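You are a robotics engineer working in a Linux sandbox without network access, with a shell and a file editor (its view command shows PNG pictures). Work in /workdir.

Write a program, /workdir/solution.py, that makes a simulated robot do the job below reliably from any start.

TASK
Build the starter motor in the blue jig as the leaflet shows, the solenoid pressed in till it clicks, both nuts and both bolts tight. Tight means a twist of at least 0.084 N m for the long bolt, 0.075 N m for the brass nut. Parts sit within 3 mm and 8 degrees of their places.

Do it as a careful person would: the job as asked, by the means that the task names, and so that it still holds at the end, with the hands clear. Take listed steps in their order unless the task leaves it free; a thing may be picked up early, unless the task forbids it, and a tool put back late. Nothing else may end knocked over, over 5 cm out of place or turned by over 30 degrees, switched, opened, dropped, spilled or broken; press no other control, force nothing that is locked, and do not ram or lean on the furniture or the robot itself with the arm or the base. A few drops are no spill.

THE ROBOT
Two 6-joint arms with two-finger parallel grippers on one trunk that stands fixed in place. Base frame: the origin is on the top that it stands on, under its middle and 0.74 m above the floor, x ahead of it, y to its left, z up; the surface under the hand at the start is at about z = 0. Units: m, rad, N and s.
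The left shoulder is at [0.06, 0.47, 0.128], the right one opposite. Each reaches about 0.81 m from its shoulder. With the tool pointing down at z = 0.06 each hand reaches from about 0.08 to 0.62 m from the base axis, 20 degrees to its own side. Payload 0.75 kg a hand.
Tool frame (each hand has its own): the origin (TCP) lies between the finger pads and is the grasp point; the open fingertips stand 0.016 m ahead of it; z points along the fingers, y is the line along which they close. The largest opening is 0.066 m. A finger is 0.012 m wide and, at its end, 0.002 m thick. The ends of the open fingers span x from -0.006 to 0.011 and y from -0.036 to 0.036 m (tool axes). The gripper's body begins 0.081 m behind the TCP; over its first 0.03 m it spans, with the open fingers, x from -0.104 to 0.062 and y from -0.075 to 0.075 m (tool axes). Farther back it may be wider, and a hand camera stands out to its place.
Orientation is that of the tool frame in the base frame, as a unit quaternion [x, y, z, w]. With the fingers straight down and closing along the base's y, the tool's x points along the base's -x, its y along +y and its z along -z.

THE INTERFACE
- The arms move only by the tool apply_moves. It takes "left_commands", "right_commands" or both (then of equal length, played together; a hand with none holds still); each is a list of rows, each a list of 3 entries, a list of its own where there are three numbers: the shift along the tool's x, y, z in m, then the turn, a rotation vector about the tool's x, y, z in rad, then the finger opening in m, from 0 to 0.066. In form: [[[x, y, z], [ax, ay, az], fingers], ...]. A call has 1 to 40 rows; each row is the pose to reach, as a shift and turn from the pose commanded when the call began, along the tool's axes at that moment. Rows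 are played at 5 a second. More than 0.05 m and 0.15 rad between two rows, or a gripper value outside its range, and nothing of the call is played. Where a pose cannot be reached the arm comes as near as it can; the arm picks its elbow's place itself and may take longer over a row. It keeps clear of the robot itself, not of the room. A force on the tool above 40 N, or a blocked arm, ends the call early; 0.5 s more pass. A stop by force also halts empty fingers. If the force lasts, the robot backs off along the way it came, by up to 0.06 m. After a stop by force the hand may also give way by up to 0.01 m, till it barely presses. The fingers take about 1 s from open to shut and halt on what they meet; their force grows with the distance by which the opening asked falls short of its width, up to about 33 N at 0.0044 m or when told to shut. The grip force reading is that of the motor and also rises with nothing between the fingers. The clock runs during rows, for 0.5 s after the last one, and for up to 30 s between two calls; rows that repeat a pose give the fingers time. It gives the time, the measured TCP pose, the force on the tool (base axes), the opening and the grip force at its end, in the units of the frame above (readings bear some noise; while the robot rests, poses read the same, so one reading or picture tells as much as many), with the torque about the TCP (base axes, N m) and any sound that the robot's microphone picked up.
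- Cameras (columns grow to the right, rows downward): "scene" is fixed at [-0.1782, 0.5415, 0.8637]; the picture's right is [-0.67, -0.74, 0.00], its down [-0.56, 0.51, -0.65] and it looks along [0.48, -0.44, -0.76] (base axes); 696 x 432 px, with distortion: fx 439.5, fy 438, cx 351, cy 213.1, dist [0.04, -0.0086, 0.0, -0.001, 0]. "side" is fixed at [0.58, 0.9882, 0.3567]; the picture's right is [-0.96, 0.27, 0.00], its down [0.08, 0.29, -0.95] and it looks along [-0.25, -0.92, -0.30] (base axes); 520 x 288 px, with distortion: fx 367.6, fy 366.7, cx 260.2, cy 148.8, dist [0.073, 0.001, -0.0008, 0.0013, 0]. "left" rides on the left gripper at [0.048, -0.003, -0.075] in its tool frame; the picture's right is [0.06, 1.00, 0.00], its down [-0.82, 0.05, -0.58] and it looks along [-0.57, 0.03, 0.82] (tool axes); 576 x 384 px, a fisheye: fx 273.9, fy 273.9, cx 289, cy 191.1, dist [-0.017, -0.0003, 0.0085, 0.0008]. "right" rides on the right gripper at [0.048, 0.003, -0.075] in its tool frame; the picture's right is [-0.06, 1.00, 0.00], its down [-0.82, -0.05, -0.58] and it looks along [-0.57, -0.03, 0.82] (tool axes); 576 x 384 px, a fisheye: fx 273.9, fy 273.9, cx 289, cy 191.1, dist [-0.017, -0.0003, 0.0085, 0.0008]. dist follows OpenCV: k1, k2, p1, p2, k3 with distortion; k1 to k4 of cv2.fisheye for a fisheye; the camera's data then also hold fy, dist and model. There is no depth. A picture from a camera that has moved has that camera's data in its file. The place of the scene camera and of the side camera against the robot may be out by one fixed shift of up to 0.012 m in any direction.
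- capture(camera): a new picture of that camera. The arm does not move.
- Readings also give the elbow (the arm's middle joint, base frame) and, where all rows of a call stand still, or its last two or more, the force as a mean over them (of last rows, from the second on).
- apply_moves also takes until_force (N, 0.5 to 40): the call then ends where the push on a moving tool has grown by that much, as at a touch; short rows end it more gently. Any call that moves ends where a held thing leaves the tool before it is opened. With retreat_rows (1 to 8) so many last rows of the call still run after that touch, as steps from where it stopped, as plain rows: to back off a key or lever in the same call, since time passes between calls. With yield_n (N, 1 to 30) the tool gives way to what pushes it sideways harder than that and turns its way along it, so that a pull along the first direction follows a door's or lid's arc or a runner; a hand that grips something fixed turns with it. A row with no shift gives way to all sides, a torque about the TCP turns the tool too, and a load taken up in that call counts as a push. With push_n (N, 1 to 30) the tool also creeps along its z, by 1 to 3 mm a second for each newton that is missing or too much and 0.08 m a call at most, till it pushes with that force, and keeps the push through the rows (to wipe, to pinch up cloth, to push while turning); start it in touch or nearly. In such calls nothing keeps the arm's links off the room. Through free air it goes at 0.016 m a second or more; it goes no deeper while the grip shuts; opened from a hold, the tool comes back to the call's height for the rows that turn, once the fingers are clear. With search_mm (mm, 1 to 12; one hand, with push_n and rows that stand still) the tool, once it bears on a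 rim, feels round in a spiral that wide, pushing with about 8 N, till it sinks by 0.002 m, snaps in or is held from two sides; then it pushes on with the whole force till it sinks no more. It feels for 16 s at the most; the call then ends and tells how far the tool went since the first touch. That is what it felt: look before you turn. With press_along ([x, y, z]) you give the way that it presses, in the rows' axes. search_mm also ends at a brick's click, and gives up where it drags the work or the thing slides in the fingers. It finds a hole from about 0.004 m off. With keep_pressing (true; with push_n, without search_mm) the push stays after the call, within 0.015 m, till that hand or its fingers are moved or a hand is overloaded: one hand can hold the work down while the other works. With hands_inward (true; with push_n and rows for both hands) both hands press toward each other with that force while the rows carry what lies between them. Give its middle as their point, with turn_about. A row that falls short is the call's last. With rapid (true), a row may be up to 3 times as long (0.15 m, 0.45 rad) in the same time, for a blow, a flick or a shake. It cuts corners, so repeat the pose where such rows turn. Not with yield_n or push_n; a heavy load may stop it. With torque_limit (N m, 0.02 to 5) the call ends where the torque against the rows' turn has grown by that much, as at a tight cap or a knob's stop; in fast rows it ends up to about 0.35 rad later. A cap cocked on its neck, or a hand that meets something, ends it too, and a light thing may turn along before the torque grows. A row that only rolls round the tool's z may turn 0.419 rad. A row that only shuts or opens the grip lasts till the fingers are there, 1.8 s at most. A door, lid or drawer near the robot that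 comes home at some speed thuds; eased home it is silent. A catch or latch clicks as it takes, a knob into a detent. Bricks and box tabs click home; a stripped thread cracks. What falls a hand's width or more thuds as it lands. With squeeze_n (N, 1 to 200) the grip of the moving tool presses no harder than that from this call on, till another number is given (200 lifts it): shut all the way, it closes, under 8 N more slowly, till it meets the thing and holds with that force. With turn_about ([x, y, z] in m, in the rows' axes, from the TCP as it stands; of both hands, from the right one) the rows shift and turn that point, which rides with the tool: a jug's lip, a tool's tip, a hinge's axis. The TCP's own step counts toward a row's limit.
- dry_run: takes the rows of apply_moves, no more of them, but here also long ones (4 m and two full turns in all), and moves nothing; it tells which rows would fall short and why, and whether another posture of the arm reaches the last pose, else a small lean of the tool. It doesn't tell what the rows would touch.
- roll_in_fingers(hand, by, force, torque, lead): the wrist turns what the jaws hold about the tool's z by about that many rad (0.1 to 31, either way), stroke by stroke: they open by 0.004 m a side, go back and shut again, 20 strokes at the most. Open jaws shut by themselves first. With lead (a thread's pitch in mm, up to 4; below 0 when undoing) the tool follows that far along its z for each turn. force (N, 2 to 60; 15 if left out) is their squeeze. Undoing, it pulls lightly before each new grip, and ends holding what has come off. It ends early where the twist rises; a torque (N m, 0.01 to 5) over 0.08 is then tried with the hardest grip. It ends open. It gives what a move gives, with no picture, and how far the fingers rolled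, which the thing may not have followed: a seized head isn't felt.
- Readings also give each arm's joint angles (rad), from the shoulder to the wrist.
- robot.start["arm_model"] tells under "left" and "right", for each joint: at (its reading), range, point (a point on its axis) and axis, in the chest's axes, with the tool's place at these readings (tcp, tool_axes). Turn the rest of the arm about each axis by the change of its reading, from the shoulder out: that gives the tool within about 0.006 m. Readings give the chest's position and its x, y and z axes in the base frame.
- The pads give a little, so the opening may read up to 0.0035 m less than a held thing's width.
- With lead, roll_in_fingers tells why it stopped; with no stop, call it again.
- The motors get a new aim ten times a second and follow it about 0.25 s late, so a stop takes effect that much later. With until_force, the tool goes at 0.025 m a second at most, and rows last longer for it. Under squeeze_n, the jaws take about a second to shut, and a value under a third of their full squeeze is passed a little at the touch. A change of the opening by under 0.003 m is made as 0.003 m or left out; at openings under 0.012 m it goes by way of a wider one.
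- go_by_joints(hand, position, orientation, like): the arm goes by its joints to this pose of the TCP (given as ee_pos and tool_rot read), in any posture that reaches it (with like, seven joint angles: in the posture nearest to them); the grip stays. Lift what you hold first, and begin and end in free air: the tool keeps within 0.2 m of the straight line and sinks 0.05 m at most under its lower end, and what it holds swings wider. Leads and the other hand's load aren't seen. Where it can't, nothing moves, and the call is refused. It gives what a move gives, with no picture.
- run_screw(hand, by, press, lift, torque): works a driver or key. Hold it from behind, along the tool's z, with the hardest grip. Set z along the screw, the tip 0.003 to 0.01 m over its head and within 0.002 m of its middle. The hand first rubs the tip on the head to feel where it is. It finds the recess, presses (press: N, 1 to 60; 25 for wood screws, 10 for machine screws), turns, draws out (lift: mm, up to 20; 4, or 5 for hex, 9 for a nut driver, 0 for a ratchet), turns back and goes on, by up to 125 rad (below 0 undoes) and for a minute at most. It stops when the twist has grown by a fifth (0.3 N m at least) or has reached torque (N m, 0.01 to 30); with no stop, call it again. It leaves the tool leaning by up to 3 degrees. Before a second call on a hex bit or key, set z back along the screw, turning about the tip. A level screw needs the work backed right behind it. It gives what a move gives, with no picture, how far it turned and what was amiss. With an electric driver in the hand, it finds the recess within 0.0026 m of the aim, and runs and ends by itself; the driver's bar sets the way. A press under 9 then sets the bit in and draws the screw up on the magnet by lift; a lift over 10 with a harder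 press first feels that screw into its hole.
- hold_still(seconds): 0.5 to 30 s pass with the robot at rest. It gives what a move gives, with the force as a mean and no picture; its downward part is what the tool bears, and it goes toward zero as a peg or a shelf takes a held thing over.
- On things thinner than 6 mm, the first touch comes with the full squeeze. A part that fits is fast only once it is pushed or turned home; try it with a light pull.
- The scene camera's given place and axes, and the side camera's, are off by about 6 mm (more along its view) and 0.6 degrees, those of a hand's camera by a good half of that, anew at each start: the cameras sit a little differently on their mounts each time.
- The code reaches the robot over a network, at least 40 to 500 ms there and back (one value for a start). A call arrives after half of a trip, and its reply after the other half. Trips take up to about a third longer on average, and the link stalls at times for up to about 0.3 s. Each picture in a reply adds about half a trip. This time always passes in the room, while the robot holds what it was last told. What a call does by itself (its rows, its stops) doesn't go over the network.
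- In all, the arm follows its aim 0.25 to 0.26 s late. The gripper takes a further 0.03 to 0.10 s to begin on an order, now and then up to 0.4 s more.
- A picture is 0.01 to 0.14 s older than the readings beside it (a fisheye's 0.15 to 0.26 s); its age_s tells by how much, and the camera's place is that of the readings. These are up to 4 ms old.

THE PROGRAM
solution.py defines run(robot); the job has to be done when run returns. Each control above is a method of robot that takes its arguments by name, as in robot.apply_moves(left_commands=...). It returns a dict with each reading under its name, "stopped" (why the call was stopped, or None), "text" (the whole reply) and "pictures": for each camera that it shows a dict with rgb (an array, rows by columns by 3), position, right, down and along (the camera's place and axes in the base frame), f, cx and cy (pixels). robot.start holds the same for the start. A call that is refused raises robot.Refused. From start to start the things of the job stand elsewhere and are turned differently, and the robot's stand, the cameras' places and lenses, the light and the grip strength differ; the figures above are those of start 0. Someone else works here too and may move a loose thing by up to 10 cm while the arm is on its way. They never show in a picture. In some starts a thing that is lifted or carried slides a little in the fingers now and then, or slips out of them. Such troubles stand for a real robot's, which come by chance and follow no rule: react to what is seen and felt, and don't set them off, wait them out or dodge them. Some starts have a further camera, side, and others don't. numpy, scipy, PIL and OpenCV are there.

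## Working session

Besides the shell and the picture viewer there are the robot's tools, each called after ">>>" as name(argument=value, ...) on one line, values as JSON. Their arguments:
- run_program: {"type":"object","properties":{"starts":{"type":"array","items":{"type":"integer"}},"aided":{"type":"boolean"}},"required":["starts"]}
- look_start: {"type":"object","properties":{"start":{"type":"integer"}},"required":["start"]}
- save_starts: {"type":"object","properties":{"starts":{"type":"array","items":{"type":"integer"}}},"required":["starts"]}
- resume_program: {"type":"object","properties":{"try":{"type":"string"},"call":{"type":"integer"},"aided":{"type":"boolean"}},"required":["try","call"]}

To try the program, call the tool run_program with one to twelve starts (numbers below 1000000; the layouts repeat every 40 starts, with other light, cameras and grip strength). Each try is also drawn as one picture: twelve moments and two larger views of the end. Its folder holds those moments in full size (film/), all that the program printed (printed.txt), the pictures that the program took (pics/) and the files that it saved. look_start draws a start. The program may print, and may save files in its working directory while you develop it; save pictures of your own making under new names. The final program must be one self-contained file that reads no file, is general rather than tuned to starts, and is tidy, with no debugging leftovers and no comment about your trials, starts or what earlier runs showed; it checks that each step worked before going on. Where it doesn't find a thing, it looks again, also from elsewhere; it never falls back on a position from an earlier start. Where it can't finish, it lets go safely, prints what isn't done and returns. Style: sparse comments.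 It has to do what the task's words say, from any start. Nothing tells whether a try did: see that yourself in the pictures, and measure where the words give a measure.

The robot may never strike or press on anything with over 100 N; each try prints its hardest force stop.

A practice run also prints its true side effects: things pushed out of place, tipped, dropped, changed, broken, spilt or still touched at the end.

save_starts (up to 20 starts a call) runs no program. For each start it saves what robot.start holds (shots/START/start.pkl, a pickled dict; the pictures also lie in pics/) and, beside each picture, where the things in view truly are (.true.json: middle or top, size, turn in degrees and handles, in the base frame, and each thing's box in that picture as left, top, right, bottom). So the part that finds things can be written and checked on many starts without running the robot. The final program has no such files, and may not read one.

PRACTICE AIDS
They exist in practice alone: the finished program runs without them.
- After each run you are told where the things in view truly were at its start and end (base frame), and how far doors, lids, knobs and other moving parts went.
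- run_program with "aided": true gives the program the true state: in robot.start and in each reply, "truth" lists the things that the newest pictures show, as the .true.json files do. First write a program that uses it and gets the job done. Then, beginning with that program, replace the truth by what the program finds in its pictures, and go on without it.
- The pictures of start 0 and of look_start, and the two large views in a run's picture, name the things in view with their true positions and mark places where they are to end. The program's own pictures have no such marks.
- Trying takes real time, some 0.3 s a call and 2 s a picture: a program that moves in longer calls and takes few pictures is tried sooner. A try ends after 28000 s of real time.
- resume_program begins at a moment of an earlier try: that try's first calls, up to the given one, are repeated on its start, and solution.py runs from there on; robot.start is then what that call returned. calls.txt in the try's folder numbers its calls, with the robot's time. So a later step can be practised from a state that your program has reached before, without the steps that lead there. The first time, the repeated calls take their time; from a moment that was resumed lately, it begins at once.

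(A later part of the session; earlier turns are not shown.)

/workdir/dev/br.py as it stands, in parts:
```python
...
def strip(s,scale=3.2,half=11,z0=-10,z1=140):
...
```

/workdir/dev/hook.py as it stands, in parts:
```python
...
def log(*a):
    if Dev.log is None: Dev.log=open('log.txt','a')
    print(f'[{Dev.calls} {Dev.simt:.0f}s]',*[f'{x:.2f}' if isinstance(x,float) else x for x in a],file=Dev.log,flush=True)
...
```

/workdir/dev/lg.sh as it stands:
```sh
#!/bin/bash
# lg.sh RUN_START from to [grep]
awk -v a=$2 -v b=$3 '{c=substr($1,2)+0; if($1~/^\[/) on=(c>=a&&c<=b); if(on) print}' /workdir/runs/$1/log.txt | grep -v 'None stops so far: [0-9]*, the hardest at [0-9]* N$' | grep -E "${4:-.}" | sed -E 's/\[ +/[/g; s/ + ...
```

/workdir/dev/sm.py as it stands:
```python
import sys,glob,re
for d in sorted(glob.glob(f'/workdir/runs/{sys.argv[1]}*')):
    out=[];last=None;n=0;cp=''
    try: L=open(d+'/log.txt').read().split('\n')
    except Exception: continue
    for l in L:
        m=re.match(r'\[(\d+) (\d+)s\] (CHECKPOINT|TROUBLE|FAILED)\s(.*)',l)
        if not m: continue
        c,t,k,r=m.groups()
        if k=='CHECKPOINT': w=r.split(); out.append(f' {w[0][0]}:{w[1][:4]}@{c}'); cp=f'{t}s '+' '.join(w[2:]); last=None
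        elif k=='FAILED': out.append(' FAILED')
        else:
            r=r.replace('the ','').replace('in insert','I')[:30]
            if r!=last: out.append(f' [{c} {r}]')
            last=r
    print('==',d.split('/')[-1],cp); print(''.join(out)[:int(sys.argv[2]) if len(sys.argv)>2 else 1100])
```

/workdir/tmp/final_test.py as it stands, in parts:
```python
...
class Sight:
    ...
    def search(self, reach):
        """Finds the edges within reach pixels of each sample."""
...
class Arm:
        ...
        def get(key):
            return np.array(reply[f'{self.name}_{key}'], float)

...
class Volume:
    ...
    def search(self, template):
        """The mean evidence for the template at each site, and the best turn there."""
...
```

```bash
cd /workdir; python3 dev/sm.py 069 2>&1 | grep -o "==.\{15\}\|\[[^]]*\]\|FAILED" | tr '\n' ' ' | sed 's/==/\n==/g'; echo; W=210 dev/lg.sh 069_start1042 449 654 | grep -v "study" | head -70
```

```text
== 069_start1000  [239 carrier isn't where it was] [844 I solenoid doesn't go in] 
== 069_start1005  [1274 fingers came off bolt] 
== 069_start1006  [734 I solenoid doesn't go in] [1026 fingers came off nut] 
== 069_start1008  [795 nut is turned otherwise than i] [1423 fingers came off bolt] [1504 bolt stalled early] [1522 fingers came off bolt] [1567 fingers came off bolt] 
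== 069_start1010  [1379 fingers came off bolt] 
== 069_start1012  [341 fingers missed planet] [752 no free way for left arm] [1140 no grasp was found for bolt] [1266 bolt is turned otherwise than ] [1325 no grasp was found for bolt] [1618 bolt isn't where it was] FAILED [1670 fingers missed bolt] [1676 no grasp was found for bolt] [1898 fingers came off bolt] 
== 069_start1042  [491 I barrel slipped out of finger] [491 barrel slipped out of fingers] FAILED [944 fingers came off nut] [1021 I nut has slid too far in fing] [1024 I right arm can't reach along ] [1068 I nut has slid too far in fing] [1591 fingers came off bolt] 
== 069_start1044  [350 planet is turned otherwise tha] [364 I planet slipped out of finger] [364 planet slipped out of fingers] [392 fingers missed planet] [398 planet isn't where it was] [462 no grasp was found for planet] FAILED [1368 fingers came off nut] [1442 nut is turned otherwise than i] [1570 fingers came off nut] [1697 fingers missed bolt] [1700 bolt is turned otherwise than ] [1700 no grasp was found for bolt] 
== 069_start1063  [510 barrel slipped out of fingers] [1072 cover isn't where it was] 
[449 674s] inspect armature [-0.4 0.5 -0.1 0.1 0.2 -1.5] 0.57 0.57
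[449 674s] TRUTH [('nose casting', [0.324, 0.056, 0.079], -90.0, 0), ('armature', [0.326, 0.07, 0.167], 53.0, 0)]
[449 674s] CHECKPOINT place barrel rss 362 449 real 1008 wait 645 cpu 130
[449 674s] plan right [np.int64(7), np.int64(0)] True -2.23 -1.00 [0. 20.]
[452 683s] locate barrel [0.4 0.1 -0. ] [0.1 0.1 -2.1] tool [-0. 0.1 -0. -0. 0. -0. ] 0.70
[455 686s] locate barrel [0.2 -0.5 0. ] [-0.9 -0.1 0.5] tool [-0.2 -0. 0.3 0. -0.1 -0. ] 0.70
[458 690s] at grasp [-0. -0.1 -0.3 0.2 0.1 -0.2] [-0.1 0.2 -4.6]
[459 691s] gap 4.90 2.50 33.10 [-0.6 -0.6 -1.6 0.3 0.2 -0.3]
[461 692s] held barrel [-2.2 6.6 -0.2 6.1 2. -0.5] 0.72 0.71 -0.01 
[461 692s] insert -1.06 [0. 6.]
[463 698s] route True 64 tilt 0.00 [-0.4 -0.2 2.4 0.5 1.6 -2.6] [1.1 0.4 0.7 0.2 1.2 -0.3] 0.21
[467 706s] held barrel [-1.9 4.3 -7.5 1.9 1.1 -0. ] 0.63 0.62 -0.01 
[467 706s] over barrel [-2.3 4.5 -4.3 2.1 1.5 1. ] 0.38 0.77 [('est-true', array([-0.2, 1.3, 1.9]), 3, 3.4)]
[467 706s] gate [-5.8 9.6 4.8] [2.9 1.8 1.3]
[473 711s] held barrel [-1. 0.3 -3.6 -0.1 0.6 -0.3] 0.60 0.60 0.00 
[473 711s] over barrel [-0.9 -0.2 -3.5 -0.2 0.5 -0.3] 0.60 0.73 [('est-true', array([0.8, 0.9, 1.1]), 1, 0.7)]
[473 711s] gate [1.7 -1.9 -3. ] [-0.7 -0.2 -0.4]
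[479 717s] held barrel [-1.6 -0.4 -0.8 -0.3 1.1 -0.8] 0.60 0.60 -0.00 
[479 717s] over barrel [-1.7 -0.6 -0.7 -0.3 1.1 -0.4] 0.60 0.79 [('est-true', array([0.4, 0.9, 1.5]), 2, 1.0)]
[479 717s] gate [-1.7 0.7 -0.6] [-0.1 1. -0.5]
[488 726s] held barrel [-2.2 -0.1 -0.9 -0.2 1.5 -1.1] 0.61 0.60 -0.01 
[488 726s] over barrel [-2.5 -0. -0.9 -0.2 1.7 -0.1] 0.61 0.77 [('est-true', array([1.2, 0.8, -0.2]), 3, 2.2)]
[488 726s] gate [-2.7 0.1 -4.3] [-0.6 2.2 -0. ]
[491 730s] reply apply_moves stopped in row 1 (right hand): the held thing left the tool; the commanded pose is now the measured one 
[491 730s] TROUBLE in insert the barrel slipped out of the fingers
[491 730s] TROUBLE the barrel slipped out of the fingers
[501 747s] inspect barrel [-0.7 1.2 0.4 0.3 -0.1 0.6] 0.18 0.23
[654 955s] FAILED place barrel the barrel couldn't be put in its place: it wasn't found
[654 955s] TRUTH [('nose casting', [0.324, 0.056, 0.079], -90.0, 0), ('magnet barrel', [0.326, 0.071, 0.155], 66.0, 0)]
[654 955s] CHECKPOINT place plunger rss 372 654 real 1350 wait 958 cpu 157
[654 955s] plan right [np.int64(5), np.int64(7)] True -0.20 -0.20 [0. 20.]
```

```bash
cd /workdir; W=210 dev/lg.sh 069_start1063 498 601 | grep -v "study" | head -60; cat runs/069_start1063/printed.txt | tail; cat src/k_find.py
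```

```text
[498 717s] inspect armature [-0.3 2.4 0. 1.4 0.3 0.6] 0.59 0.59
[498 717s] TRUTH [('nose casting', [0.324, 0.055, 0.079], -90.0, 0), ('armature', [0.326, 0.069, 0.167], -73.0, 0)]
[498 717s] CHECKPOINT place barrel rss 362 498 real 1083 wait 723 cpu 139
[498 717s] plan right [np.int64(7), np.int64(0)] True -2.12 -1.00 [0. 20.]
[501 725s] locate barrel [-0.8 0.3 -0.1] [-0.1 -0. -3.1] tool [-0.5 -0.2 -0.5 0. -0.1 -0.1] 0.70
[504 728s] locate barrel [-0. -0.4 -0. ] [-0.9 0.1 -0.6] tool [-0.3 -0.1 0.2 0. -0.2 -0. ] 0.74
[506 730s] at grasp [-0.3 0.2 -0.3 -0.1 -0.1 0.1] [-5.9 -0.9 1.1]
[507 732s] gap 4.80 2.50 32.80 [-1.4 -0.5 -0.3 -0. -0.2 0.4]
[509 733s] held barrel [-5.4 14.8 -0.3 10. 3.4 -0.5] 0.76 0.75 -0.00 
[509 733s] insert -4.55 [0. 6.]
[509 733s] insert -4.55 [0. 6.]
[509 733s] rest -2.62 [150.1 90.1 -0. 0. 0. 0. ] -0.06 1
[509 733s] route False 47 tilt 31.01 [0.1 0.3 1.7 1. 1.3 -1.9] [1.3 0.4 1.6 0.5 0.6 -0.8] 3.55
[510 745s] reply apply_moves stopped in row 5 (right hand): the held thing left the tool; the commanded pose is now the measured one 
[510 745s] TROUBLE the barrel slipped out of the fingers
[518 756s] found barrel 34.19 [7.7 1.9] [311.8 -243.1 31. ] 88.85
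[522 764s] examine barrel 2 [1.4 -0.2 -0.6 0.2 -1.3 1.4] 0.81 90.29
[522 764s] plan right [np.int64(16), np.int64(0)] True -5.25 -1.00 [0. 20.]
[525 802s] locate barrel [0.4 1.5 0.2] [-0.4 0.3 0.2] tool [-0.5 -0.7 0.5 0.2 -0.1 0.1] 0.53
[528 804s] locate barrel [0. -0.1 -0. ] [0.3 0. 0.2] tool [0. -0. -0.1 -0. 0. -0. ] 0.61
[530 807s] at grasp [-0.5 -0.5 -0.2 -0. -0. -0.2] [1.5 2.6 -3. ]
[531 808s] gap 4.40 2.50 33.10 [-0.3 -0.1 -0.4 0. -0. 0.1]
[533 810s] held barrel [-20.7 -18.5 5.9 -12. 14.5 4.4] 0.65 0.66 0.01 
[533 810s] insert -inf [0. 0.]
[533 810s] insert -inf [0. 0.]
[533 810s] rest -2.86 [150. 89.9 -0. -0. -0. -120. ] -0.31 1
[534 822s] route False 35 tilt 79.01 [1.3 0.4 1.9 -0.9 1.9 -1.8] [1.3 0.5 1.4 0.5 1. -0.9] 2.33
[537 830s] held barrel [-15.7 -34.7 6.3 -24.8 10.2 -8.5] 0.43 0.57 0.14 [-14.5 -35.1 8.1 -27.1 7.8 -17.2]
[539 834s] lower 6.67 [0.7 0.5 -1. ] [0.8 2. -3.5] 3.00
[540 835s] lower 0.00 [0.8 0.8 1.9] [-1.5 -7.8 -2.8] 3.00
[541 837s] pressed [0.8 1. 1.8] [-0.6 -1.9 6.6] 3.00
[545 841s] locate barrel [0. 0.3 0.1] [0.3 0.2 3.9] tool [0.2 0.1 0.3 -0.1 0.2 0.1] 0.58
[545 841s] plan left [np.int64(17), np.int64(8)] True -1.06 -0.60 [0. 20.]
[549 856s] locate barrel [-0.6 0.4 0.3] [-0.1 0.1 0.3] tool [-0.7 0. 1.3 -0. -0.1 -0. ] 0.45
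[551 858s] locate barrel [0.5 -0. -0.3] [0.1 -0.9 -1.8] tool [-0.1 0.2 -0.4 -0. -0.1 -0. ] 0.54
[552 860s] at grasp [-0. 0.2 0.4 -0. -0.2 -0.6] [0.5 0.4 1.5]
[553 861s] gap 4.60 2.50 33.10 [0.1 -0.2 1.2 -0.1 -0. -0.6]
[555 863s] held barrel [4. 15.3 -1.6 9.2 -2.1 -0.8] 0.52 0.52 0.00 
[555 863s] insert -0.87 [0. 6.]
[557 870s] route False 46 tilt 13.61 [-1.6 0. 2. 0.6 0.8 2. ] [-1.1 0.3 0.8 0.2 1.7 2.8] 0.33
[561 875s] held barrel [0.3 -0.1 0.1 -0.3 -0. -0. ] 0.54 0.54 -0.00 
[561 875s] over barrel [0.4 -0.1 -0.1 -0.4 -0.2 -1.3] 0.54 0.87 [('est-true', array([0. , 0.7, 2.3]), 1, 0.8)]
[561 875s] gate [1.5 -1.7 13.1] [-0.2 -0.8 -1.7]
[566 880s] held barrel [-0.3 -0.1 -0.2 -0.1 0.1 -0.1] 0.56 0.56 -0.00 
[566 880s] over barrel [-0.5 -0.4 -0.5 -0.4 0.2 -0.2] 0.56 0.68 [('est-true', array([0.8, 1.4, 2.6]), 0, 0.9)]
[566 880s] gate [-0.6 0.8 -1.6] [-0.5 0.8 -0.6]
[568 883s] lower 86.32 [-0.2 -1.2 -0.7] [6. -12.5 0.9] 3.00
[569 884s] lower 74.91 [1. -0.5 -0.6] [5.3 -11.6 0.9] 3.00
[570 886s] lower 63.67 [0.1 -0.7 -1.5] [5.3 -11.7 0. ] 3.00
[571 887s] lower 51.84 [0.2 -1.2 -0.1] [5.4 -9.6 -0.3] 3.00
[572 888s] lower 41.37 [0.1 -1.2 -0.2] [5.2 -10.8 -0.7] 3.00
[573 890s] lower 30.84 [-0.5 -0.9 -0.7] [4.6 -10.1 -1. ] 3.00
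[574 891s] lower 20.11 [-0.3 -0.8 0. ] [4.8 -9.7 -2.2] 3.00
[575 893s] lower 10.08 [0.1 -0.8 -0.2] [4.3 -9.8 -1.8] 3.00
[576 894s] lower 0.00 [-0. -1.2 0.7] [5. -9.3 -2.7] 3.00
[579 896s] held barrel [-0.5 -2.2 -0.5 -1.7 0.2 0.2] 0.54 0.54 0.01 
[579 896s] over barrel [0.5 -0.9 0.7 -0.4 -0.2 -0.2] 0.52 0.67 [('est-true', array([0.5, 2. , 0.9]), 1, 1.2)]
[579 896s] gate [0.9 -0.7 -1.3] [-0.5 -1.1 0.3]
[584 902s] lower 17.51 [1.4 0. 1.4] [-0.7 -0.7 -2.3] 3.00
[585 903s] lower 9.47 [1.1 0. 3. ] [-0.1 0.2 -0.7] 3.00
built 2634


# ---------------------------------------------------------------- telling parts from the bench

TONES = np.array([[0.3, 0.5, 0.2], [1, 0, -1], [-0.5, 1, -0.5]], 'f4')
# Swatches of each stuff: log brightness, red over blue and greenness, all against the bench's.
SWATCHES = {
    DARK: [(-0.5, -0.29, 0), (-0.9, -0.3, 0), (-1.6, -0.25, 0), (-0.65, 0.01, 0), (-1.3, 0.03, 0.01)],
    STEEL: [(0.5, -0.35, 0.01), (0.1, -0.35, 0.01), (-0.5, -0.3, 0.02), (-0.4, 0, -0.01)],
    BRASS: [(0.2, 0.2, 0.14), (0, 0.45, 0.24), (-0.3, 0.73, 0.32)],
    COPPER: [(0.1, 0.35, -0.01), (-0.3, 0.4, -0.02), (-0.7, 0.6, -0.03)],
    CREAM: [(0.35, -0.21, 0.06), (0.05, -0.15, 0.07)],
    BLUE: [(-0.1, -0.7, -0.04), (-0.3, -1.1, -0.03), (-0.8, -1, 0)],
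    WOOD: [(0.3, 0.16, 0.06), (0.2, 0.1, 0.08), (-0.45, 0.36, 0.07)],
    GOLD: [(0.6, -0.21, 0.05), (0.3, -0.08, 0.11), (-0.1, -0.04, 0.11), (-0.5, 0.22, 0.1)],
    OLIVE: [(-0.1, 0.35, 0.16), (-0.5, 0.35, 0.15), (-0.8, 0.46, 0.17)],
    WHITE: [(0.5, -0.38, 0), (0.25, -0.42, -0.01)]}
SHADES = np.array([0.08, 0.04, 0.0125], 'f4')
CELL = 0.005


def shrunk(image, scale):
    return cv2.resize(image, None, fx=scale, fy=scale, interpolation=cv2.INTER_AREA)


def bell(x, spread):
    return np.exp(-0.5 * ((x / np.float32(spread)) ** 2).sum(-1)) / np.float32(np.prod(spread))


@functools.cache
def likelihoods():
    """For every step of colour, its log likelihood on the bare bench and on each stuff."""
    tones = ((np.indices((64, 64, 64)).reshape(3, -1).T - 40) * SHADES + (0, 0.32, 0.1)).astype('f4')
    bench = sum(bell(tones - (-0.15 * n, 0.02 * n, 0), np.multiply((0.07, 0.03, 0.01), 1 + 0.2 * n)) * 0.2 ** n for n in range(5))
    stuffs = [np.mean([bell(tones - swatch, (0.24, 0.07, 0.02) + np.abs(swatch) * (0.05, 0.2, 0.2)) for swatch in swatches], 0)
              for swatches in SWATCHES.values()]
    return np.log(np.array([bench, *stuffs], 'f4').T + 12)


class Patchwork:
    """A view at half size: its colours, where its rays meet the bench, and the bench's own colour there."""

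    def __init__(self, room, view):
        picture, self.view = view.picture, view
        self.tones = cv2.transform(np.log(shrunk(picture.rgb, 0.5) + np.float32(6)), TONES)
        pixels = np.moveaxis(np.mgrid[0.5:picture.size[1]:2, 0.5:picture.size[0]:2][::-1], 0, -1)
        camera, other = Sight.product(view.camera), view.arm.other
        self.eye, self.rays = camera[:3, 3], (picture.rays(pixels) @ camera[:3, :3].T).astype('f4')
        reach = self.eye[2] / np.maximum(-self.rays[..., 2], 0.2)
        self.ground = self.eye + reach[..., None] * self.rays
        self.open = picture.shows(pixels) & (self.rays[..., 2] < -0.2)
        own = room.balls(view.arm, view.q)[:len(UPPER_ARM) + 3]
        for *centre, radius in np.r_[room.posts + (0, 0, 0, 0.003), room.balls(other, other.q), own]:
            along = self.rays @ (centre - self.eye)
            depth = np.sqrt(np.maximum(along ** 2 - norm(centre - self.eye) ** 2 + radius ** 2, 0))
            self.open &= (depth == 0) | (along < 0) | (along - depth > reach)
        self.open &= ~self.under(room.named('leaflet')[0])
        inner = self.open & (np.abs(self.ground - room.named('jig')[0].middle) < (0.35, 0.55, 1)).all(-1)
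        self.usual = np.median(self.tones[inner if inner.any() else self.open], 0)
        self.bench = np.broadcast_to(self.usual, self.tones.shape)
        for spread in ((0.5, 0.12, 0.04), (0.25, 0.08, 0.03), (0.15, 0.06, 0.02), (0.12, 0.05, 0.02)):
            weight = (self.open * bell(self.tones - self.bench, spread) * np.prod(spread))[..., None]
            sums = np.concatenate([weight * (self.tones - self.usual), weight], -1).astype('f4')
            sums = cv2.resize(cv2.GaussianBlur(shrunk(sums, 0.25), (0, 0), 3.5), None, fx=4, fy=4)
            self.bench = self.usual + sums[..., :3] / (sums[..., 3:] + 0.003)

    def under(self, thing):
        """The pixels that a known thing covers, with a rim."""
        ray, covered = thing.middle - self.eye, np.zeros(self.open.shape, np.uint8)
        k = self.open & (self.rays @ unit(ray) > np.sqrt(max(0, 1 - (thing.shape.radius / norm(ray)) ** 2)))
        back = inv(thing.T)
        covered[k] = thing.shape.hides(apply(back, self.ground[k]), apply(back, self.eye))
        return cv2.dilate(covered, np.ones((5, 5))) > 0

    def evidence(self, things):
        """For each pixel, its weight and the weighted evidence for each stuff, beyond what the known things explain."""
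        steps = np.clip((self.tones - self.bench - (0, 0.32, 0.1)) / SHADES + 40.5, 0, 63).astype(int)
        odds = likelihoods()[steps @ (4096, 64, 1)]
        known, covered = odds[..., 0].copy(), np.zeros(self.open.shape, bool)
        for thing in things:
            k = self.under(thing)
            known[k], covered[k] = np.maximum(known[k], odds[k][:, np.unique(thing.shape.skin_stuff)].max(1)), True
        odds = np.clip(odds - known[..., None], np.where(covered, 0, -3)[..., None].astype('f4'), 3)
        odds[..., 0] = 1
        return odds * (self.open * np.where(covered, 0.4, 1).astype('f4'))[..., None]


class Template:
    """A shape at rest, as points that show from above, each with its stuff."""

    def __init__(self, name, rest, yaws, doubt):
        self.name, self.rest, self.doubt = name, rest, doubt
        self.turns = spin(2, np.arange(yaws) * 2 * np.pi / yaws)
        shape, weights = shape_of(name), 0
        for way in unit([EZ, *(np.r_[polar(0.6, a), 1] for a in range(0, 360, 60))]) @ rest[:3, :3]:
            seen = ~shape.hides(shape.skin + 1.5 * shape.cell * shape.skin_normals, shape.centre + 0.3 * way)
            weights = weights + seen * np.maximum(shape.skin_normals @ way, 0)
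        k = np.searchsorted(np.cumsum(weights), (np.arange(100) + 0.5) / 100 * weights.sum())
        self.points, self.stuffs = apply(rest, shape.skin[k] - 0.001 * shape.skin_normals[k]), shape.skin_stuff[k]
        self.size = len(thinned(apply(rest, shape.skin) * (1, 1, 0), 0.004)) ** 0.5


@functools.cache
def templates(name):
    """The ways in which a thing may lie."""
    shape = shape_of(name)
    turns = {'nose': 36, 'brushes': 16, 'cover': 16, 'rack': 48, 'pad': 24, 'stand': 24}.get(name, 1)
    found = [Template(name, shape.resting(EZ), turns, 0)] * (name != 'bolt')
    if name in PARTS:
        for up in (EX, -EZ, -EX, EY, -EY)[:1 if name == 'bolt' else 5 if PARTS[name].keyed else 2]:
            rest = shape.resting(up)
            if all(rest[2, :3] @ other.rest[2, :3] < 0.9 for other in found):
                found.append(Template(name, rest, *((turns, 0.5) if lean_of(rest) > 2.9 else (24, 0.3 if shape.rough else 0.15))))
    return found


class Volume:
    """The evidence for each stuff in every cell of the space over the bench."""

    def __init__(self, room, views):
        self.origin, size = np.array([-0.08, -0.75, 0]), (170, 300)
        self.things = [t for t in room.things if not (t.lost or t.covered or t.name == 'leaflet')]
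        self.cells = np.zeros((*size, 28, 11), 'f4')
        for view in views:
            patchwork = Patchwork(room, view)
            evidence, back = patchwork.evidence(self.things), inv(Sight.product(view.camera))
            middle = np.clip((np.median(patchwork.ground[patchwork.open], 0) - self.origin)[:2] // CELL, 0, size).astype(int)
            part = tuple(slice(max(m - 65, 0), min(m + 65, n)) for m, n in zip(middle, size))
            ground = apply(back, np.moveaxis(np.mgrid[(*part, slice(1))], 0, -1)[:, :, 0] * CELL + self.origin)
            for level in range(self.cells.shape[2]):
                points = (ground + level * CELL * back[:3, 2]).astype('f4')
                pixels = (view.picture.pixels(points) / 2 - 0.25).astype('f4')
                weight = np.minimum(0.09 / (points * points).sum(-1, keepdims=True), 1) ** 1.5
                self.cells[(*part, level)] += weight * cv2.remap(evidence, pixels, None, cv2.INTER_LINEAR)
        for row in self.cells:
            row /= row[..., :1] + 0.3
        best = self.cells[..., 1:].max(-1)
        patches, _ = ndimage.label(ndimage.binary_opening(best[..., 0] < -1.5, iterations=2))
        bare = np.isin(patches, np.flatnonzero(np.bincount(patches.ravel()) > 400)[1:])
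        if not bare.any():
            raise Trouble("the bench isn't in view")
        bench = cv2.fillConvexPoly(np.zeros(size, np.uint8), cv2.convexHull(np.argwhere(bare)[:, ::-1]), 1)
        sites = np.argwhere(ndimage.binary_erosion(bench, iterations=2) & ndimage.binary_dilation(best.max(-1) > 0.3))
        self.sites = np.c_[sites * CELL + self.origin[:2], np.zeros(len(sites))]
        self.sites = self.sites[(np.linalg.norm(self.sites[:, None] - room.posts[:, :3], axis=-1) > room.posts[:, 3]).all(1)]
        for thing in self.things:
            for _ in range(15 * (thing.name in ('jig', 'rack', 'pad'))):
                solid = thing.shape.distance(apply(inv(thing.T), self.sites + 0.002 * EZ), 0.001) < 0
                self.sites[solid, 2] += 0.004

    def mean(self, template, T):
        """The mean evidence for the template's thing at this pose."""
        cells = (apply(T @ inv(template.rest), template.points) - self.origin) / CELL
        return ndimage.map_coordinates(self.cells, [*cells.T, template.stuffs], order=1, mode='nearest').mean()

    def search(self, template):
        """The mean evidence for the template at each site, and the best turn there."""
        strides, flat = np.array(self.cells.strides[:3]) // self.cells.itemsize, self.cells.ravel()
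        starts = np.round((self.sites - self.origin) / CELL).astype(int) @ strides
        offsets = np.round(apply(template.turns, template.points) / CELL).astype(int) @ strides + template.stuffs
        scores = np.array([sum(flat.take(starts + offset, mode='clip') for offset in row) / len(row) for row in offsets])
        return scores.max(0), scores.argmax(0)


def best_views(views, thing, count):
    """The views that show most of a thing."""
    def worth(view):
        points = apply(inv(Sight.product(view.camera)) @ thing.T, thing.shape.skin[:60])
        return view.picture.shows(view.picture.pixels(points)).mean() ** 2 / norm(points.mean(0)) ** 2

    return [view for view in sorted(views, key=worth, reverse=True)[:count] if worth(view) > 0.5]


def settle(room, views, thing, place=0.004, twirl=0.15, lean=0.03):
    """Fits a thing that is roughly placed to the edges in the views; gives its sights."""
    guess = Guess(thing.T, (place, place, 0.0015 + 0.02 * lean), (lean, lean, twirl), thing.shape.middle)
    sights = sights_of(room, best_views(views, thing, 4), [thing], {thing: [guess]})
    nudges = [Guess(s.view.tool.T, 0.001, 0.002) for s in sights]
    for s, nudge in zip(sights, nudges):
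        s.camera, s.rough = [nudge, s.view.arm.mount], 0.0
    for _ in range(1 if lean < 0.1 else 3):
        hunt(sights, guess, 1600)
    fit(sights, [guess, *nudges], (2, 1.5, 1, 0.7))
    thing.T = guess.T
    return sights


def credit(sights):
    """The agreement, less where other things hide most of what should be seen."""
    whole = sum(len(outline(s.picture, s.shape, s.relative())) for s in sights)
    return agreement(sights) * min(1, 2.5 * sum(len(s.k) for s in sights) / (whole + 1))


def touches(room, thing, gap):
    skin = apply(thing.T, thing.shape.skin[:300])
    return any(t.shape.distance(apply(inv(t.T), skin), gap).min() < gap for t in room.things
               if t is not thing and not t.lost and norm(t.middle - thing.middle) < t.shape.radius + thing.shape.radius + gap)


def stand_up(room, thing):
    """Puts a thing that stands free and nearly upright on the bench exactly so."""
    if lean_of(thing.T) < 0.2 and thing.T[2, 3] < 0.0025 and not touches(room, thing, 0.002):
        level = pose(axes=upright(thing.T)[:3, :3])
        thing.T = shift(*(thing.middle - apply(level, thing.shape.middle))[:2]) @ level


def clashes(thing, other):
    """Whether two things would have to reach into each other."""
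    if norm(thing.middle - other.middle) > thing.shape.radius + other.shape.radius:
        return False
    small, large = sorted((thing, other), key=lambda t: t.shape.radius)
    points = apply(small.T, small.shape.skin[:300])
    away = large.shape.distance(apply(inv(large.T), points), 0.02)
    if large.name not in PARTS:
        return (away < (0.015 if large.name == 'leaflet' else -0.003)).mean() > 0.25
    rim = ConvexHull(apply(large.T, large.shape.skin)[:, :2]).equations
    return (away < 0.002).mean() > 0.2 or ((points[:, :2] @ rim[:, :2].T + rim[:, 2]).max(1) < 0).mean() > 0.5


def blocked(room, thing):
    return any(clashes(thing, other) for other in room.things if not other.lost)


def identify(room, views, missing, shunned, wary):
    """Finds as many of the missing things as the views show, the surest first; gives those found."""
    volume, found = Volume(room, views), []
    kinds = [template for name in sorted({t.name for t in missing}) for template in templates(name)]
    means, turns = (np.array(table) for table in zip(*map(volume.search, kinds)))
    worth = np.array([kind.size * (1 - kind.doubt) for kind in kinds])
    hopes, checked = (means + 0.3) * (means > 0) * worth[:, None], []
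    for spot in shunned:
        hopes[:, np.linalg.norm((volume.sites - spot)[:, :2], axis=1) < 0.025] = 0
    for _ in range(400):
        wanted = {t.name: t for t in missing if t not in found}
        hopes[[kind.name not in wanted for kind in kinds]] = 0
        checked = [c for c in checked if c[1].name in wanted and not any(clashes(c[1], t) for t in found[-1:])]
        score, best = max(checked, key=lambda c: c[0], default=(0, None))
        if score > hopes.max(initial=0):
            thing = wanted[best.name]
            thing.T, thing.lost, thing.examined = best.T, False, False
            found.append(thing)
            log('found', thing.name, score, best.note, thing.middle / MM, lean_of(thing.T) / DEG)
            checked = [c for c in checked if c[1] is not best]
            away = cKDTree(apply(thing.T, thing.shape.skin)[:, :2]).query(volume.sites[:, :2])[0]
            hopes[:, away < 0.004 * (thing.name in PARTS)] = 0
            continue
        if not hopes.any():
            break
        k, site = np.unravel_index(hopes.argmax(), hopes.shape)
        kind, place = kinds[k], volume.sites[site]
        thing = Thing(kind.name, pose(place) @ kind.turns[turns[k, site]] @ kind.rest)
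        hopes[k, np.linalg.norm(volume.sites - place, axis=1) < 0.5 * thing.shape.radius + 0.008] = 0
        if not blocked(room, thing):
            edges, mean = credit(settle(room, views, thing)), volume.mean(kind, thing.T)
            if kind.name in PARTS and edges < 0.5 < mean and touches(room, thing, 0.006):
                leaning = Thing(kind.name, thing.T)
                if (better := credit(settle(room, views, leaning, 0.005, 0.2, 0.2))) > edges + 0.08:
                    thing, edges, mean = leaning, better, volume.mean(kind, leaning.T)
            thing.note = np.array([edges * 10, mean])
            Dev.tried.append((thing.name, thing.T, edges, mean, kind.size))
            if edges > (0.46 if wary else 0.36) and mean > (0.6 if wary else 0.1) and not blocked(room, thing):
                checked.append((mean * worth[k] * min(1, (edges - 0.25) / 0.45), thing))
    return found


def adjust(room, views):
    """Fits the loose things and the views' hands together."""
    things = [t for t in room.things if not (t.lost or t.seated) and t.name not in ('jig', 'leaflet')]
    guesses = {t: [Guess(t.T, (0.004, 0.004, 0.0005), (0.02, 0.02, 0.05), t.shape.middle)] for t in things}
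    built = [t for t in room.things if t.name == 'jig' or t.seated and not t.covered]
    sights = sights_of(room, views, [*built, *things], guesses)
    fit(sights, [*(chain[0] for chain in guesses.values()), *(view.tool for view in views)], (2.5, 2, 1.5, 1, 0.7))
    for thing in things:
        thing.T = guesses[thing][0].T
        stand_up(room, thing)


def find_bolts(room, views, missing):
    """Looks for the missing bolts in the holes of their stand."""
    for stand, x in itertools.product(room.named('stand'), (-0.022, 0.022)):
        bolt, lost = Thing('bolt', stand.T @ shift(x, 0, 0.004)), [t for t in missing if t.name == 'bolt' and t.lost]
        taken = any(norm(t.middle - bolt.middle) < 0.02 for t in room.named('bolt') if not t.lost)
        if lost and not stand.lost and not taken and agreement(settle(room, views, bolt, 0.002, 0.4)) > 0.36:
            lost[0].T, lost[0].lost = bolt.T, False
            log('bolt', tw(inv(stand.T) @ bolt.T))


TURNED = ('carrier', 'solenoid', 'cover')
TIERS = (['rack', 'pad', 'stand', 'nose'],
         ['barrel', 'solenoid', 'cover', 'brushes', 'ring', 'bearing', 'armature', 'pinion', 'carrier'],
         ['plunger', 'planet', 'nut', 'bolt'])


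def recognise(room, views, shunned=(), wary=False):
    """Looks for all that is lost in these views, the large things first; if wary, takes only what is plain to see."""
    for tier in TIERS:
        find_bolts(room, views, [t for t in room.things if t.name in tier])
        missing = [t for t in room.things if t.lost and t.name in tier]
        if missing and identify(room, views, missing, shunned, wary):
            adjust(room, views)


def openness(views, T):
    """How plainly the views show the notch of a cover at T brighter than the wall at both its sides."""
    out, total = np.array([(*polar(1, a), 0) for a in (-50, -45, -40, *range(-20, 21, 5), 40, 45, 50)]), 0
    points = MM * np.array([out * 35.4 + z * EZ for z in (4, 8)])
    for view in views:
        M = inv(Sight.product(view.camera)) @ T
        pixels = view.picture.pixels(apply(M, points))
        tone = np.log(cv2.remap(view.picture.rgb, pixels.astype('f4'), None, cv2.INTER_LINEAR).mean(-1) + 6).mean(0)
        facing = max(unit(inv(M)[:3, 3] - points[0, 7])[0] - 0.05, 0) * view.picture.shows(pixels).all()
        total += facing * np.tanh(4 * (tone[3:-3].mean() - np.r_[tone[:3], tone[-3:]].mean() - 0.03))
    return total


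def find_turn(room, views, thing):
    """Tries a thing that looks much the same all round at every turn about its own axis."""
    start, trials = thing.T, []
    for angle in np.arange(8 if thing.name == 'carrier' else 24) * 15 * DEG:
        thing.T = start @ rz(angle)
        trials.append((support(settle(room, views, thing, 0.001, 0.12, 0.02 if lean_of(start) < 0.5 else 0.09)), thing.T))
    thing.T = max(trials, key=lambda trial: trial[0])[1]
    log('turn', thing.name, (np.array([t[0] for t in trials]) * 1000).astype(int))
```

```bash
cd /workdir; grep -n "def make_barrel" -A8 src/c_models.py; python3 - <<'E'
import re,glob
import numpy as np
rows=[]
for f in sorted(glob.glob('runs/0[56]*/log.txt')):
    cur=None; rec=None
    for l in open(f):
        m=re.search(r'CHECKPOINT (\w+) (\w+)',l)
        if m: cur=m.group(2); rec=None
        if cur!='barrel': continue
        m=re.search(r'plan (\w+) \[np.int64\((\d+)\), np.int64\((\d+)\)\] (\w+)',l)
        if m: rec=dict(run=f.split('/')[1],arm=m.group(1)[0],tilt=int(m.group(3))%11*10-50,flip=int(m.group(3))//11,d=m.group(4),h=[],ev=[]); rows.append(rec)
        if rec is None: continue
        m=re.search(r'gap (\S+) \S+ (\S+) \[(.*?)\]',l)
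        if m: rec['gap']=m.group(1); rec['sq']=m.group(2); rec['dz']=m.group(3).split()[2]
        m=re.search(r'held barrel \[(.*?)\]',l)
        if m and not rec['h']: rec['h'].append(m.group(1).split()[3:5])
        m=re.search(r'over barrel \[(.*?)\]',l)
        if m: v=m.group(1).split(); rec['h'].append((v[2],v[3],v[4]))
        if 'TROUBLE' in l: rec['ev'].append(l.split('TROUBLE')[1].strip()[-25:])
for r in sorted(rows,key=lambda r:abs(r['tilt'])):
    if r['h']: print(r['run'][:3],r['run'][9:],r['arm'],r['tilt'],r['flip'],r['d'][0],r.get('gap'),r.get('sq'),r.get('dz'),' | '.join(' '.join(x) for x in r['h'][:5]),r['ev'][:2])
E
```

```text
90:def make_barrel():
91-    return Shape([tube(DARK, 32.6, 0, 90, 30.1), tube(DARK, 30.1, 22.9, 68.1, 23.4)], 2, 0.8)
92-
93-
94-def make_plunger():
95-    return Shape([Turned(STEEL, [(0, 0), (10.9 - 1.5, 0), (10.9, 1.5), (10.9, 42.5), (10.9 - 1.5, 44), (0, 44)])], 1.2, 0.6)
96-
97-
98-def make_solenoid():
052 45 r 0 1 T 4.20 33.30 0.2 5.4 -0.2 []
052 45 r 0 1 T 3.60 33.00 0.2 0.4 -0. | 0.1 -0.7 0.2 | 0.1 -0.1 0.2 | 0.4 0.2 -0.2 | -0.7 0.2 0.1 []
053 84 l 0 1 T 4.30 32.60 0.5 -0.1 -0.8 | 1.1 -1.8 -2.6 | 0. -0. -0.1 | 0. -0.1 -0.1 | 1.1 -0.6 0.2 []
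056 128 r 0 1 T 3.20 30.90 -1.9 1.4 0.3 | 0. 0.1 0.6 | -1.8 -1.1 -0.7 | -0.9 -0.2 0.1 | 1.8 1.3 1.1 []
056 147 r 0 1 T 4.70 29.90 0.2 1.2 -0.4 | 1.8 9.9 -2.3 | 0.7 0.2 0. | 0.4 -0.1 -0. | 0.2 0.7 0.5 []
052 50 r -10 1 T 3.00 32.40 -0.3 1.9 -1. | 0.4 0.6 0.2 | -0.2 0.2 -0.1 | 0.1 -0. 0.1 | 0.7 -0.1 0.2 []
053 87 r -10 1 T 3.10 33.10 -0.4 0.6 -0.7 | 0.7 -0.3 0.9 | 0.1 -0.1 -0.3 | 0.3 0.4 0.4 | -0.2 0. 0.2 []
056 129 r -10 1 T 3.00 33.20 -0.2 1.4 -0.4 | 0.2 -0.8 0.6 | 0.2 -0.1 0.1 | -0.1 -0.1 0.1 | 0.2 0.8 -0.2 []
056 144 r -10 1 T 3.20 32.00 -0.4 0.7 0.3 | 0.2 -1.2 0.1 | 0.1 -0.1 0.1 | 0.1 -0.1 -0.1 | 1. 2. -0.4 []
057 177 r -10 1 T 2.80 27.30 1.1 -0. -0.6 []
057 177 r -10 1 T 2.80 27.80 -0.8 -1. -0.2 | -0.3 -0.5 0. | 0.1 0.3 -0.1 | -0.9 -0.7 0.2 []
062 189 r 10 1 T 3.00 33.10 -0.3 0.3 0.3 | -0.2 0.1 0.1 | -0.1 -0.2 -0.1 | -0.4 -0.1 0.5 []
064 195 r 10 0 T 3.00 31.90 0.7 -0.1 -0.2 | -0.1 0. -0.1 | 0.2 0. -0.1 | -0.2 -0.2 -0. | -0. -0.2 -0.3 []
064 196 r -10 1 T 3.00 32.40 1. -0.5 -0.8 | -0.3 -0.3 -0. | 0.1 -0. -0.1 | -0.1 -0.1 -0.1 | -0.2 0. -0. []
066 1011 r -10 0 T 2.70 33.40 1.1 -0. 0.1 | 0.5 0.4 0.1 | -0.2 -0. 0.4 | 0. 0.1 0.1 | 0. -0. -0.1 []
052 47 r 20 0 T 4.60 25.30 2.4 0.3 -0.5 | -0.9 0. -0.4 | 0.1 0.3 -0.1 | 0.2 0.2 0.1 []
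053 91 r -20 1 T 2.80 33.80 -0.3 0.4 0.8 | -3.1 2.5 1.1 | -0.2 -0.1 -0. | -0.1 0.1 0. | -0. 0. 0.2 []
056 132 l 20 0 T 4.20 28.90 0.8 -0.5 -0.5 | 0.2 -0. 0.2 | 0.2 0.1 0. | 0.1 -0.9 0.3 | -0.5 2.2 -0.1 []
056 148 r -20 0 T 2.90 32.80 0.9 -0.1 0.4 | 0.1 0.1 0.3 | -0. -0. -0. | 0.1 -0.1 -0.1 | -0.1 -0. 0.1 []
056 157 r -20 1 T 2.90 33.20 -0.1 -0.1 0.2 | -0.2 -0. 0.2 | 0. 0. -0.2 | 0.1 -0.5 0.8 []
057 179 l 20 0 T 3.20 33.30 0.6 -1.2 0. | -1.2 -0.9 -0.1 | 0.3 -0.4 0.1 | -0.2 0.6 -0.4 | 1. 0.6 1.6 []
057 181 r 20 1 T 3.30 30.00 0.2 1.1 2. | 0. 0.1 0.7 | 0.3 -0.1 0.7 | 0.2 0.1 -0.2 | -0. -0.4 0.6 []
062 194 r 20 0 T 3.40 25.50 0.5 -3.5 -1.4 | -0.1 -0.3 0.2 | 0. -0.3 0.1 | 0. -0.3 -0. []
064 198 r 20 1 T 3.10 33.70 -0.9 0.5 -0.3 | 0.8 -0.2 0.7 | 0.1 0.8 -0.3 | -0.2 -1.7 0.3 | -1. 1. 0.2 []
064 199 r 20 1 T 3.10 32.50 0.3 1. 0.1 | -0.4 0.2 -0. | 0.2 -0.1 0. | -0. 0.1 -0.1 []
066 1004 l 20 0 T 3.10 24.70 -0. -0.2 0.1 | -0.2 0.3 0.3 | -0.1 0.6 -0.5 | -0.2 0.1 0.1 []
066 1007 r 20 0 T 3.30 33.30 0.8 -0.9 -0.3 | -0.6 -0.7 0.1 | -0. 0.2 -0.3 | 0.2 -0.3 0.3 []
066 1009 r 20 1 T 3.00 33.20 0.3 1.1 0.5 | 1.4 -0. 0.9 | 0.1 -0.2 0.1 | 0.4 0.1 -0.7 []
066 1024 r 20 1 T 3.50 28.80 0.9 -0.5 0.8 | 0.1 -0.4 0.4 | 0.3 -0.4 -0.4 | 0.4 -0. 0.1 | 0.8 0.6 0.3 []
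057 176 r 30 1 T 4.00 24.70 0.2 0.6 0.6 | -0.1 -0. 0.1 | -0.2 0.1 -0. | 0.6 0. 0.4 []
057 178 r 30 1 T 3.80 30.90 0.1 -0. 0.5 | 1. 0.4 -0.4 | 0.5 0.1 0.3 | -0.1 -0.2 -0.4 | -0.5 -0. 1.3 []
062 182 r 30 1 T 4.70 33.40 0.2 3. -0.9 | 1.9 2.4 -0.3 | -0.1 1.9 -0.2 | 0.9 -0.2 0.3 | -0.4 -0.7 -0.4 []
062 185 r 30 1 T 4.40 33.10 0.9 0.4 0.1 | 1. -0.4 0.9 | -0.4 0.4 -0.9 | -0.3 0.3 -0. | 0.4 0. 0.4 []
062 186 r 30 1 T 3.60 32.40 0.2 1.4 0.1 | -0.2 -0.7 0.6 | 0.1 0.5 -0. | -0.1 -0.3 -0. | -0.5 -0.9 -1.4 []
062 191 r 30 1 T 3.70 27.20 0.2 3.3 0.7 | 0.4 0.4 0.2 | -0.4 0.1 0. | -0.4 -0.1 -0.1 | -0.1 -0.9 0.8 []
062 192 r -30 0 T 3.20 32.70 -0.1 0.5 0.8 | -0.2 0.3 0.2 | -0.1 -0. 0.1 | -0.1 -0.1 0. | 0.1 0. -0.1 []
064 185 r 30 1 T 4.60 33.20 0.5 -1.1 2.7 | 0.1 -1. 3.2 | -0.4 0. -0. | -0.1 0.1 0.1 | 0.1 -0.5 0.3 []
064 194 r 30 0 T 4.10 25.10 -0.1 0.9 0. | -1.1 3.5 -2.2 | -0.1 0.3 -0.1 | -0.2 1.5 0.1 | -0.1 0.5 -0.5 []
064 215 r 30 0 T 4.90 31.50 0.9 -3.1 -3.8 | 2.3 -1.4 -0.9 | 1. 0.1 -0.2 | -0.6 -0.1 0.1 | 1.3 0.1 0.7 []
064 220 r 30 0 T 4.10 33.00 0.6 -2.5 -3.8 | 0. -0.1 0.3 | -0.1 0.1 -0.6 | -0. 0.4 0.5 | 0.5 -0.5 0.8 []
066 1001 r 30 1 T 4.00 29.60 0.9 1.7 -0.7 | 0.1 4.6 0.9 | 0.3 0.4 0.3 | -0.2 -0.4 -0.1 | -0.2 -0.1 -0.6 []
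066 1014 r 30 1 T 3.50 29.10 -1.8 1.3 0.4 | 1.1 0.2 0.4 | 0.1 0.1 -0.1 | 0.1 0.1 -0.1 | 0.1 -0.4 0.1 []
069 1063 l 30 0 T 4.60 33.10 1.2 9.2 -2.1 | -0.1 -0.4 -0.2 | -0.5 -0.4 0.2 | 0.7 -0.4 -0.2 | 0.8 -0.5 0.3 []
052 40 r 40 0 T 4.00 31.90 1.3 -0.5 0. | 0.1 0.5 0. | 0. 0. -0.1 | -0. 0.1 -0. | -0. -0. 0. []
052 54 r 40 0 T 3.60 31.20 -1.3 -0.3 -0.7 | -0.3 0.7 -1.3 | -0.2 -0.1 0. | 0. 0.1 -0. | 0. 0.1 -0.2 []
053 122 r 40 0 T 3.70 27.10 -0.7 0.1 -0.2 | -0.4 0.3 0.2 | 0.6 -0.1 -0.2 | 0. 0.1 0.2 | -0. -0.1 -0.1 []
053 84 r 40 0 T 4.10 32.60 0.5 -4.2 -3.1 []
053 86 r 40 0 T 3.80 31.80 -0.1 0.4 1.2 | -1. -2.4 -1.8 | 0. -0. -0.1 | 0.1 0. -0.1 | 0.7 -0.1 -0.8 []
056 132 r 40 0 T 3.90 29.00 -0.2 0.1 -1.8 []
057 179 r -40 0 T 4.20 33.10 0.4 3.3 4.5 []
062 190 r -40 1 T 4.40 33.10 1.1 5.8 -7.2 | -0.2 0.3 -0. | -0. 0.1 -0. | -0.1 -0. 0. | -0.1 -0.2 -0.4 []
062 193 r -40 0 T 4.00 31.30 0.7 -0.2 0.1 | 0.2 1.4 2.1 | -0.5 1.8 1.9 ["n't reach along that line"]
062 193 r -40 0 T 4.00 30.80 0.1 -0.4 0. | -0.5 -2.3 -0.1 | -0.3 -0.8 -0.1 | 0.3 -0.4 -0.1 | -0.6 -0.1 -0. []
064 203 r -40 0 T 4.20 29.60 0.6 1.1 -0.7 | 0.5 -0.1 -0.1 | -0.1 -0. 0. | -0. 0. 0.1 | -0.3 -0.1 -0.2 []
066 1002 r -40 1 T 4.40 31.80 0.6 0.3 -1.8 | -0.4 4.2 -2.1 ["n't reach along that line", 'lipped out of the fingers']
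066 1004 r -40 1 T 4.10 25.20 0.5 -3.7 -1.2 []
069 1005 r -40 0 T 4.30 33.30 1.1 0.4 -0. | 0.1 0.3 0.2 | -0.2 0.1 0.1 | -0.1 0. 0. | -0.1 -0. 0.1 []
069 1008 r -40 1 T 3.70 32.90 0.5 -0.3 -0.8 | -0.3 0.7 -1.1 | -0.2 0. -0.1 | -0.1 0. 0. | 0.2 0.1 -0. []
069 1010 r -40 0 T 4.10 29.40 -0.6 0.1 0.3 | 0.1 0.1 0. | -0.1 -0. 0. | 0.1 0.1 -0. | -0.1 0.1 -0.1 []
052 42 r -50 0 T 4.10 33.20 -0.2 -0.1 0. | 0.1 0.7 0.3 | 0.2 0.4 0.1 | -0. 0.2 -0. | -0.5 0.1 -0. []
053 103 r -50 0 T 3.90 30.50 0.1 -0.1 0.7 | -2.4 1.3 2.4 | -0.2 0.1 -0.2 | 0.1 0.1 0.1 | 0.2 0.4 0.1 []
053 120 r -50 0 T 3.90 26.80 -0.1 0.6 -0.1 | -0.4 1.4 -0.2 | 0.3 0. -0.3 | 0. -0. -0.1 | 0.1 -0. -0.4 []
066 1023 r -50 0 T 6.10 30.60 0.2 9. 2.8 | 0. 0.7 0.4 | -0.2 0. -0.1 | 0.1 0.1 -0. | 0.1 0. -0.1 []
069 1000 r -50 0 T 5.00 32.90 -0.4 1.8 1. | 1.4 1.7 -1.8 | 0. 0.1 -0.3 | -0. 0.1 -0.1 | -0.2 0.8 -0.2 []
069 1006 r -50 1 T 5.10 25.80 -0.3 5.8 6.8 | 0.7 -0.1 1.7 | -0.8 1.9 0.6 | -0.1 -0. 0.1 | -0. -0. 0. []
069 1012 r -50 0 T 4.80 33.40 -0.5 5.4 2.2 | 1.2 1.7 0.3 | -0. -0.1 -0.2 | 0.1 0.2 0.2 | -0. 0. -0. []
069 1042 r -50 0 T 4.90 33.10 -1.6 6.1 2. | -4.3 2.1 1.5 | -3.5 -0.2 0.5 | -0.7 -0.3 1.1 | -0.9 -0.2 1.7 ['lipped out of the fingers', 'lipped out of the fingers']
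069 1044 r -50 0 T 4.80 32.20 0.7 1. 6.4 | 0.8 0.5 0.9 | 0. 0.1 0.1 | -0. -0. -0.1 | 0.2 0.4 0.6 []
069 1063 r -50 0 T 4.80 32.80 -0.3 10. 3.4 ['lipped out of the fingers']
069 1063 r -50 0 T 4.40 33.10 -0.4 -12. 14.5 []
```

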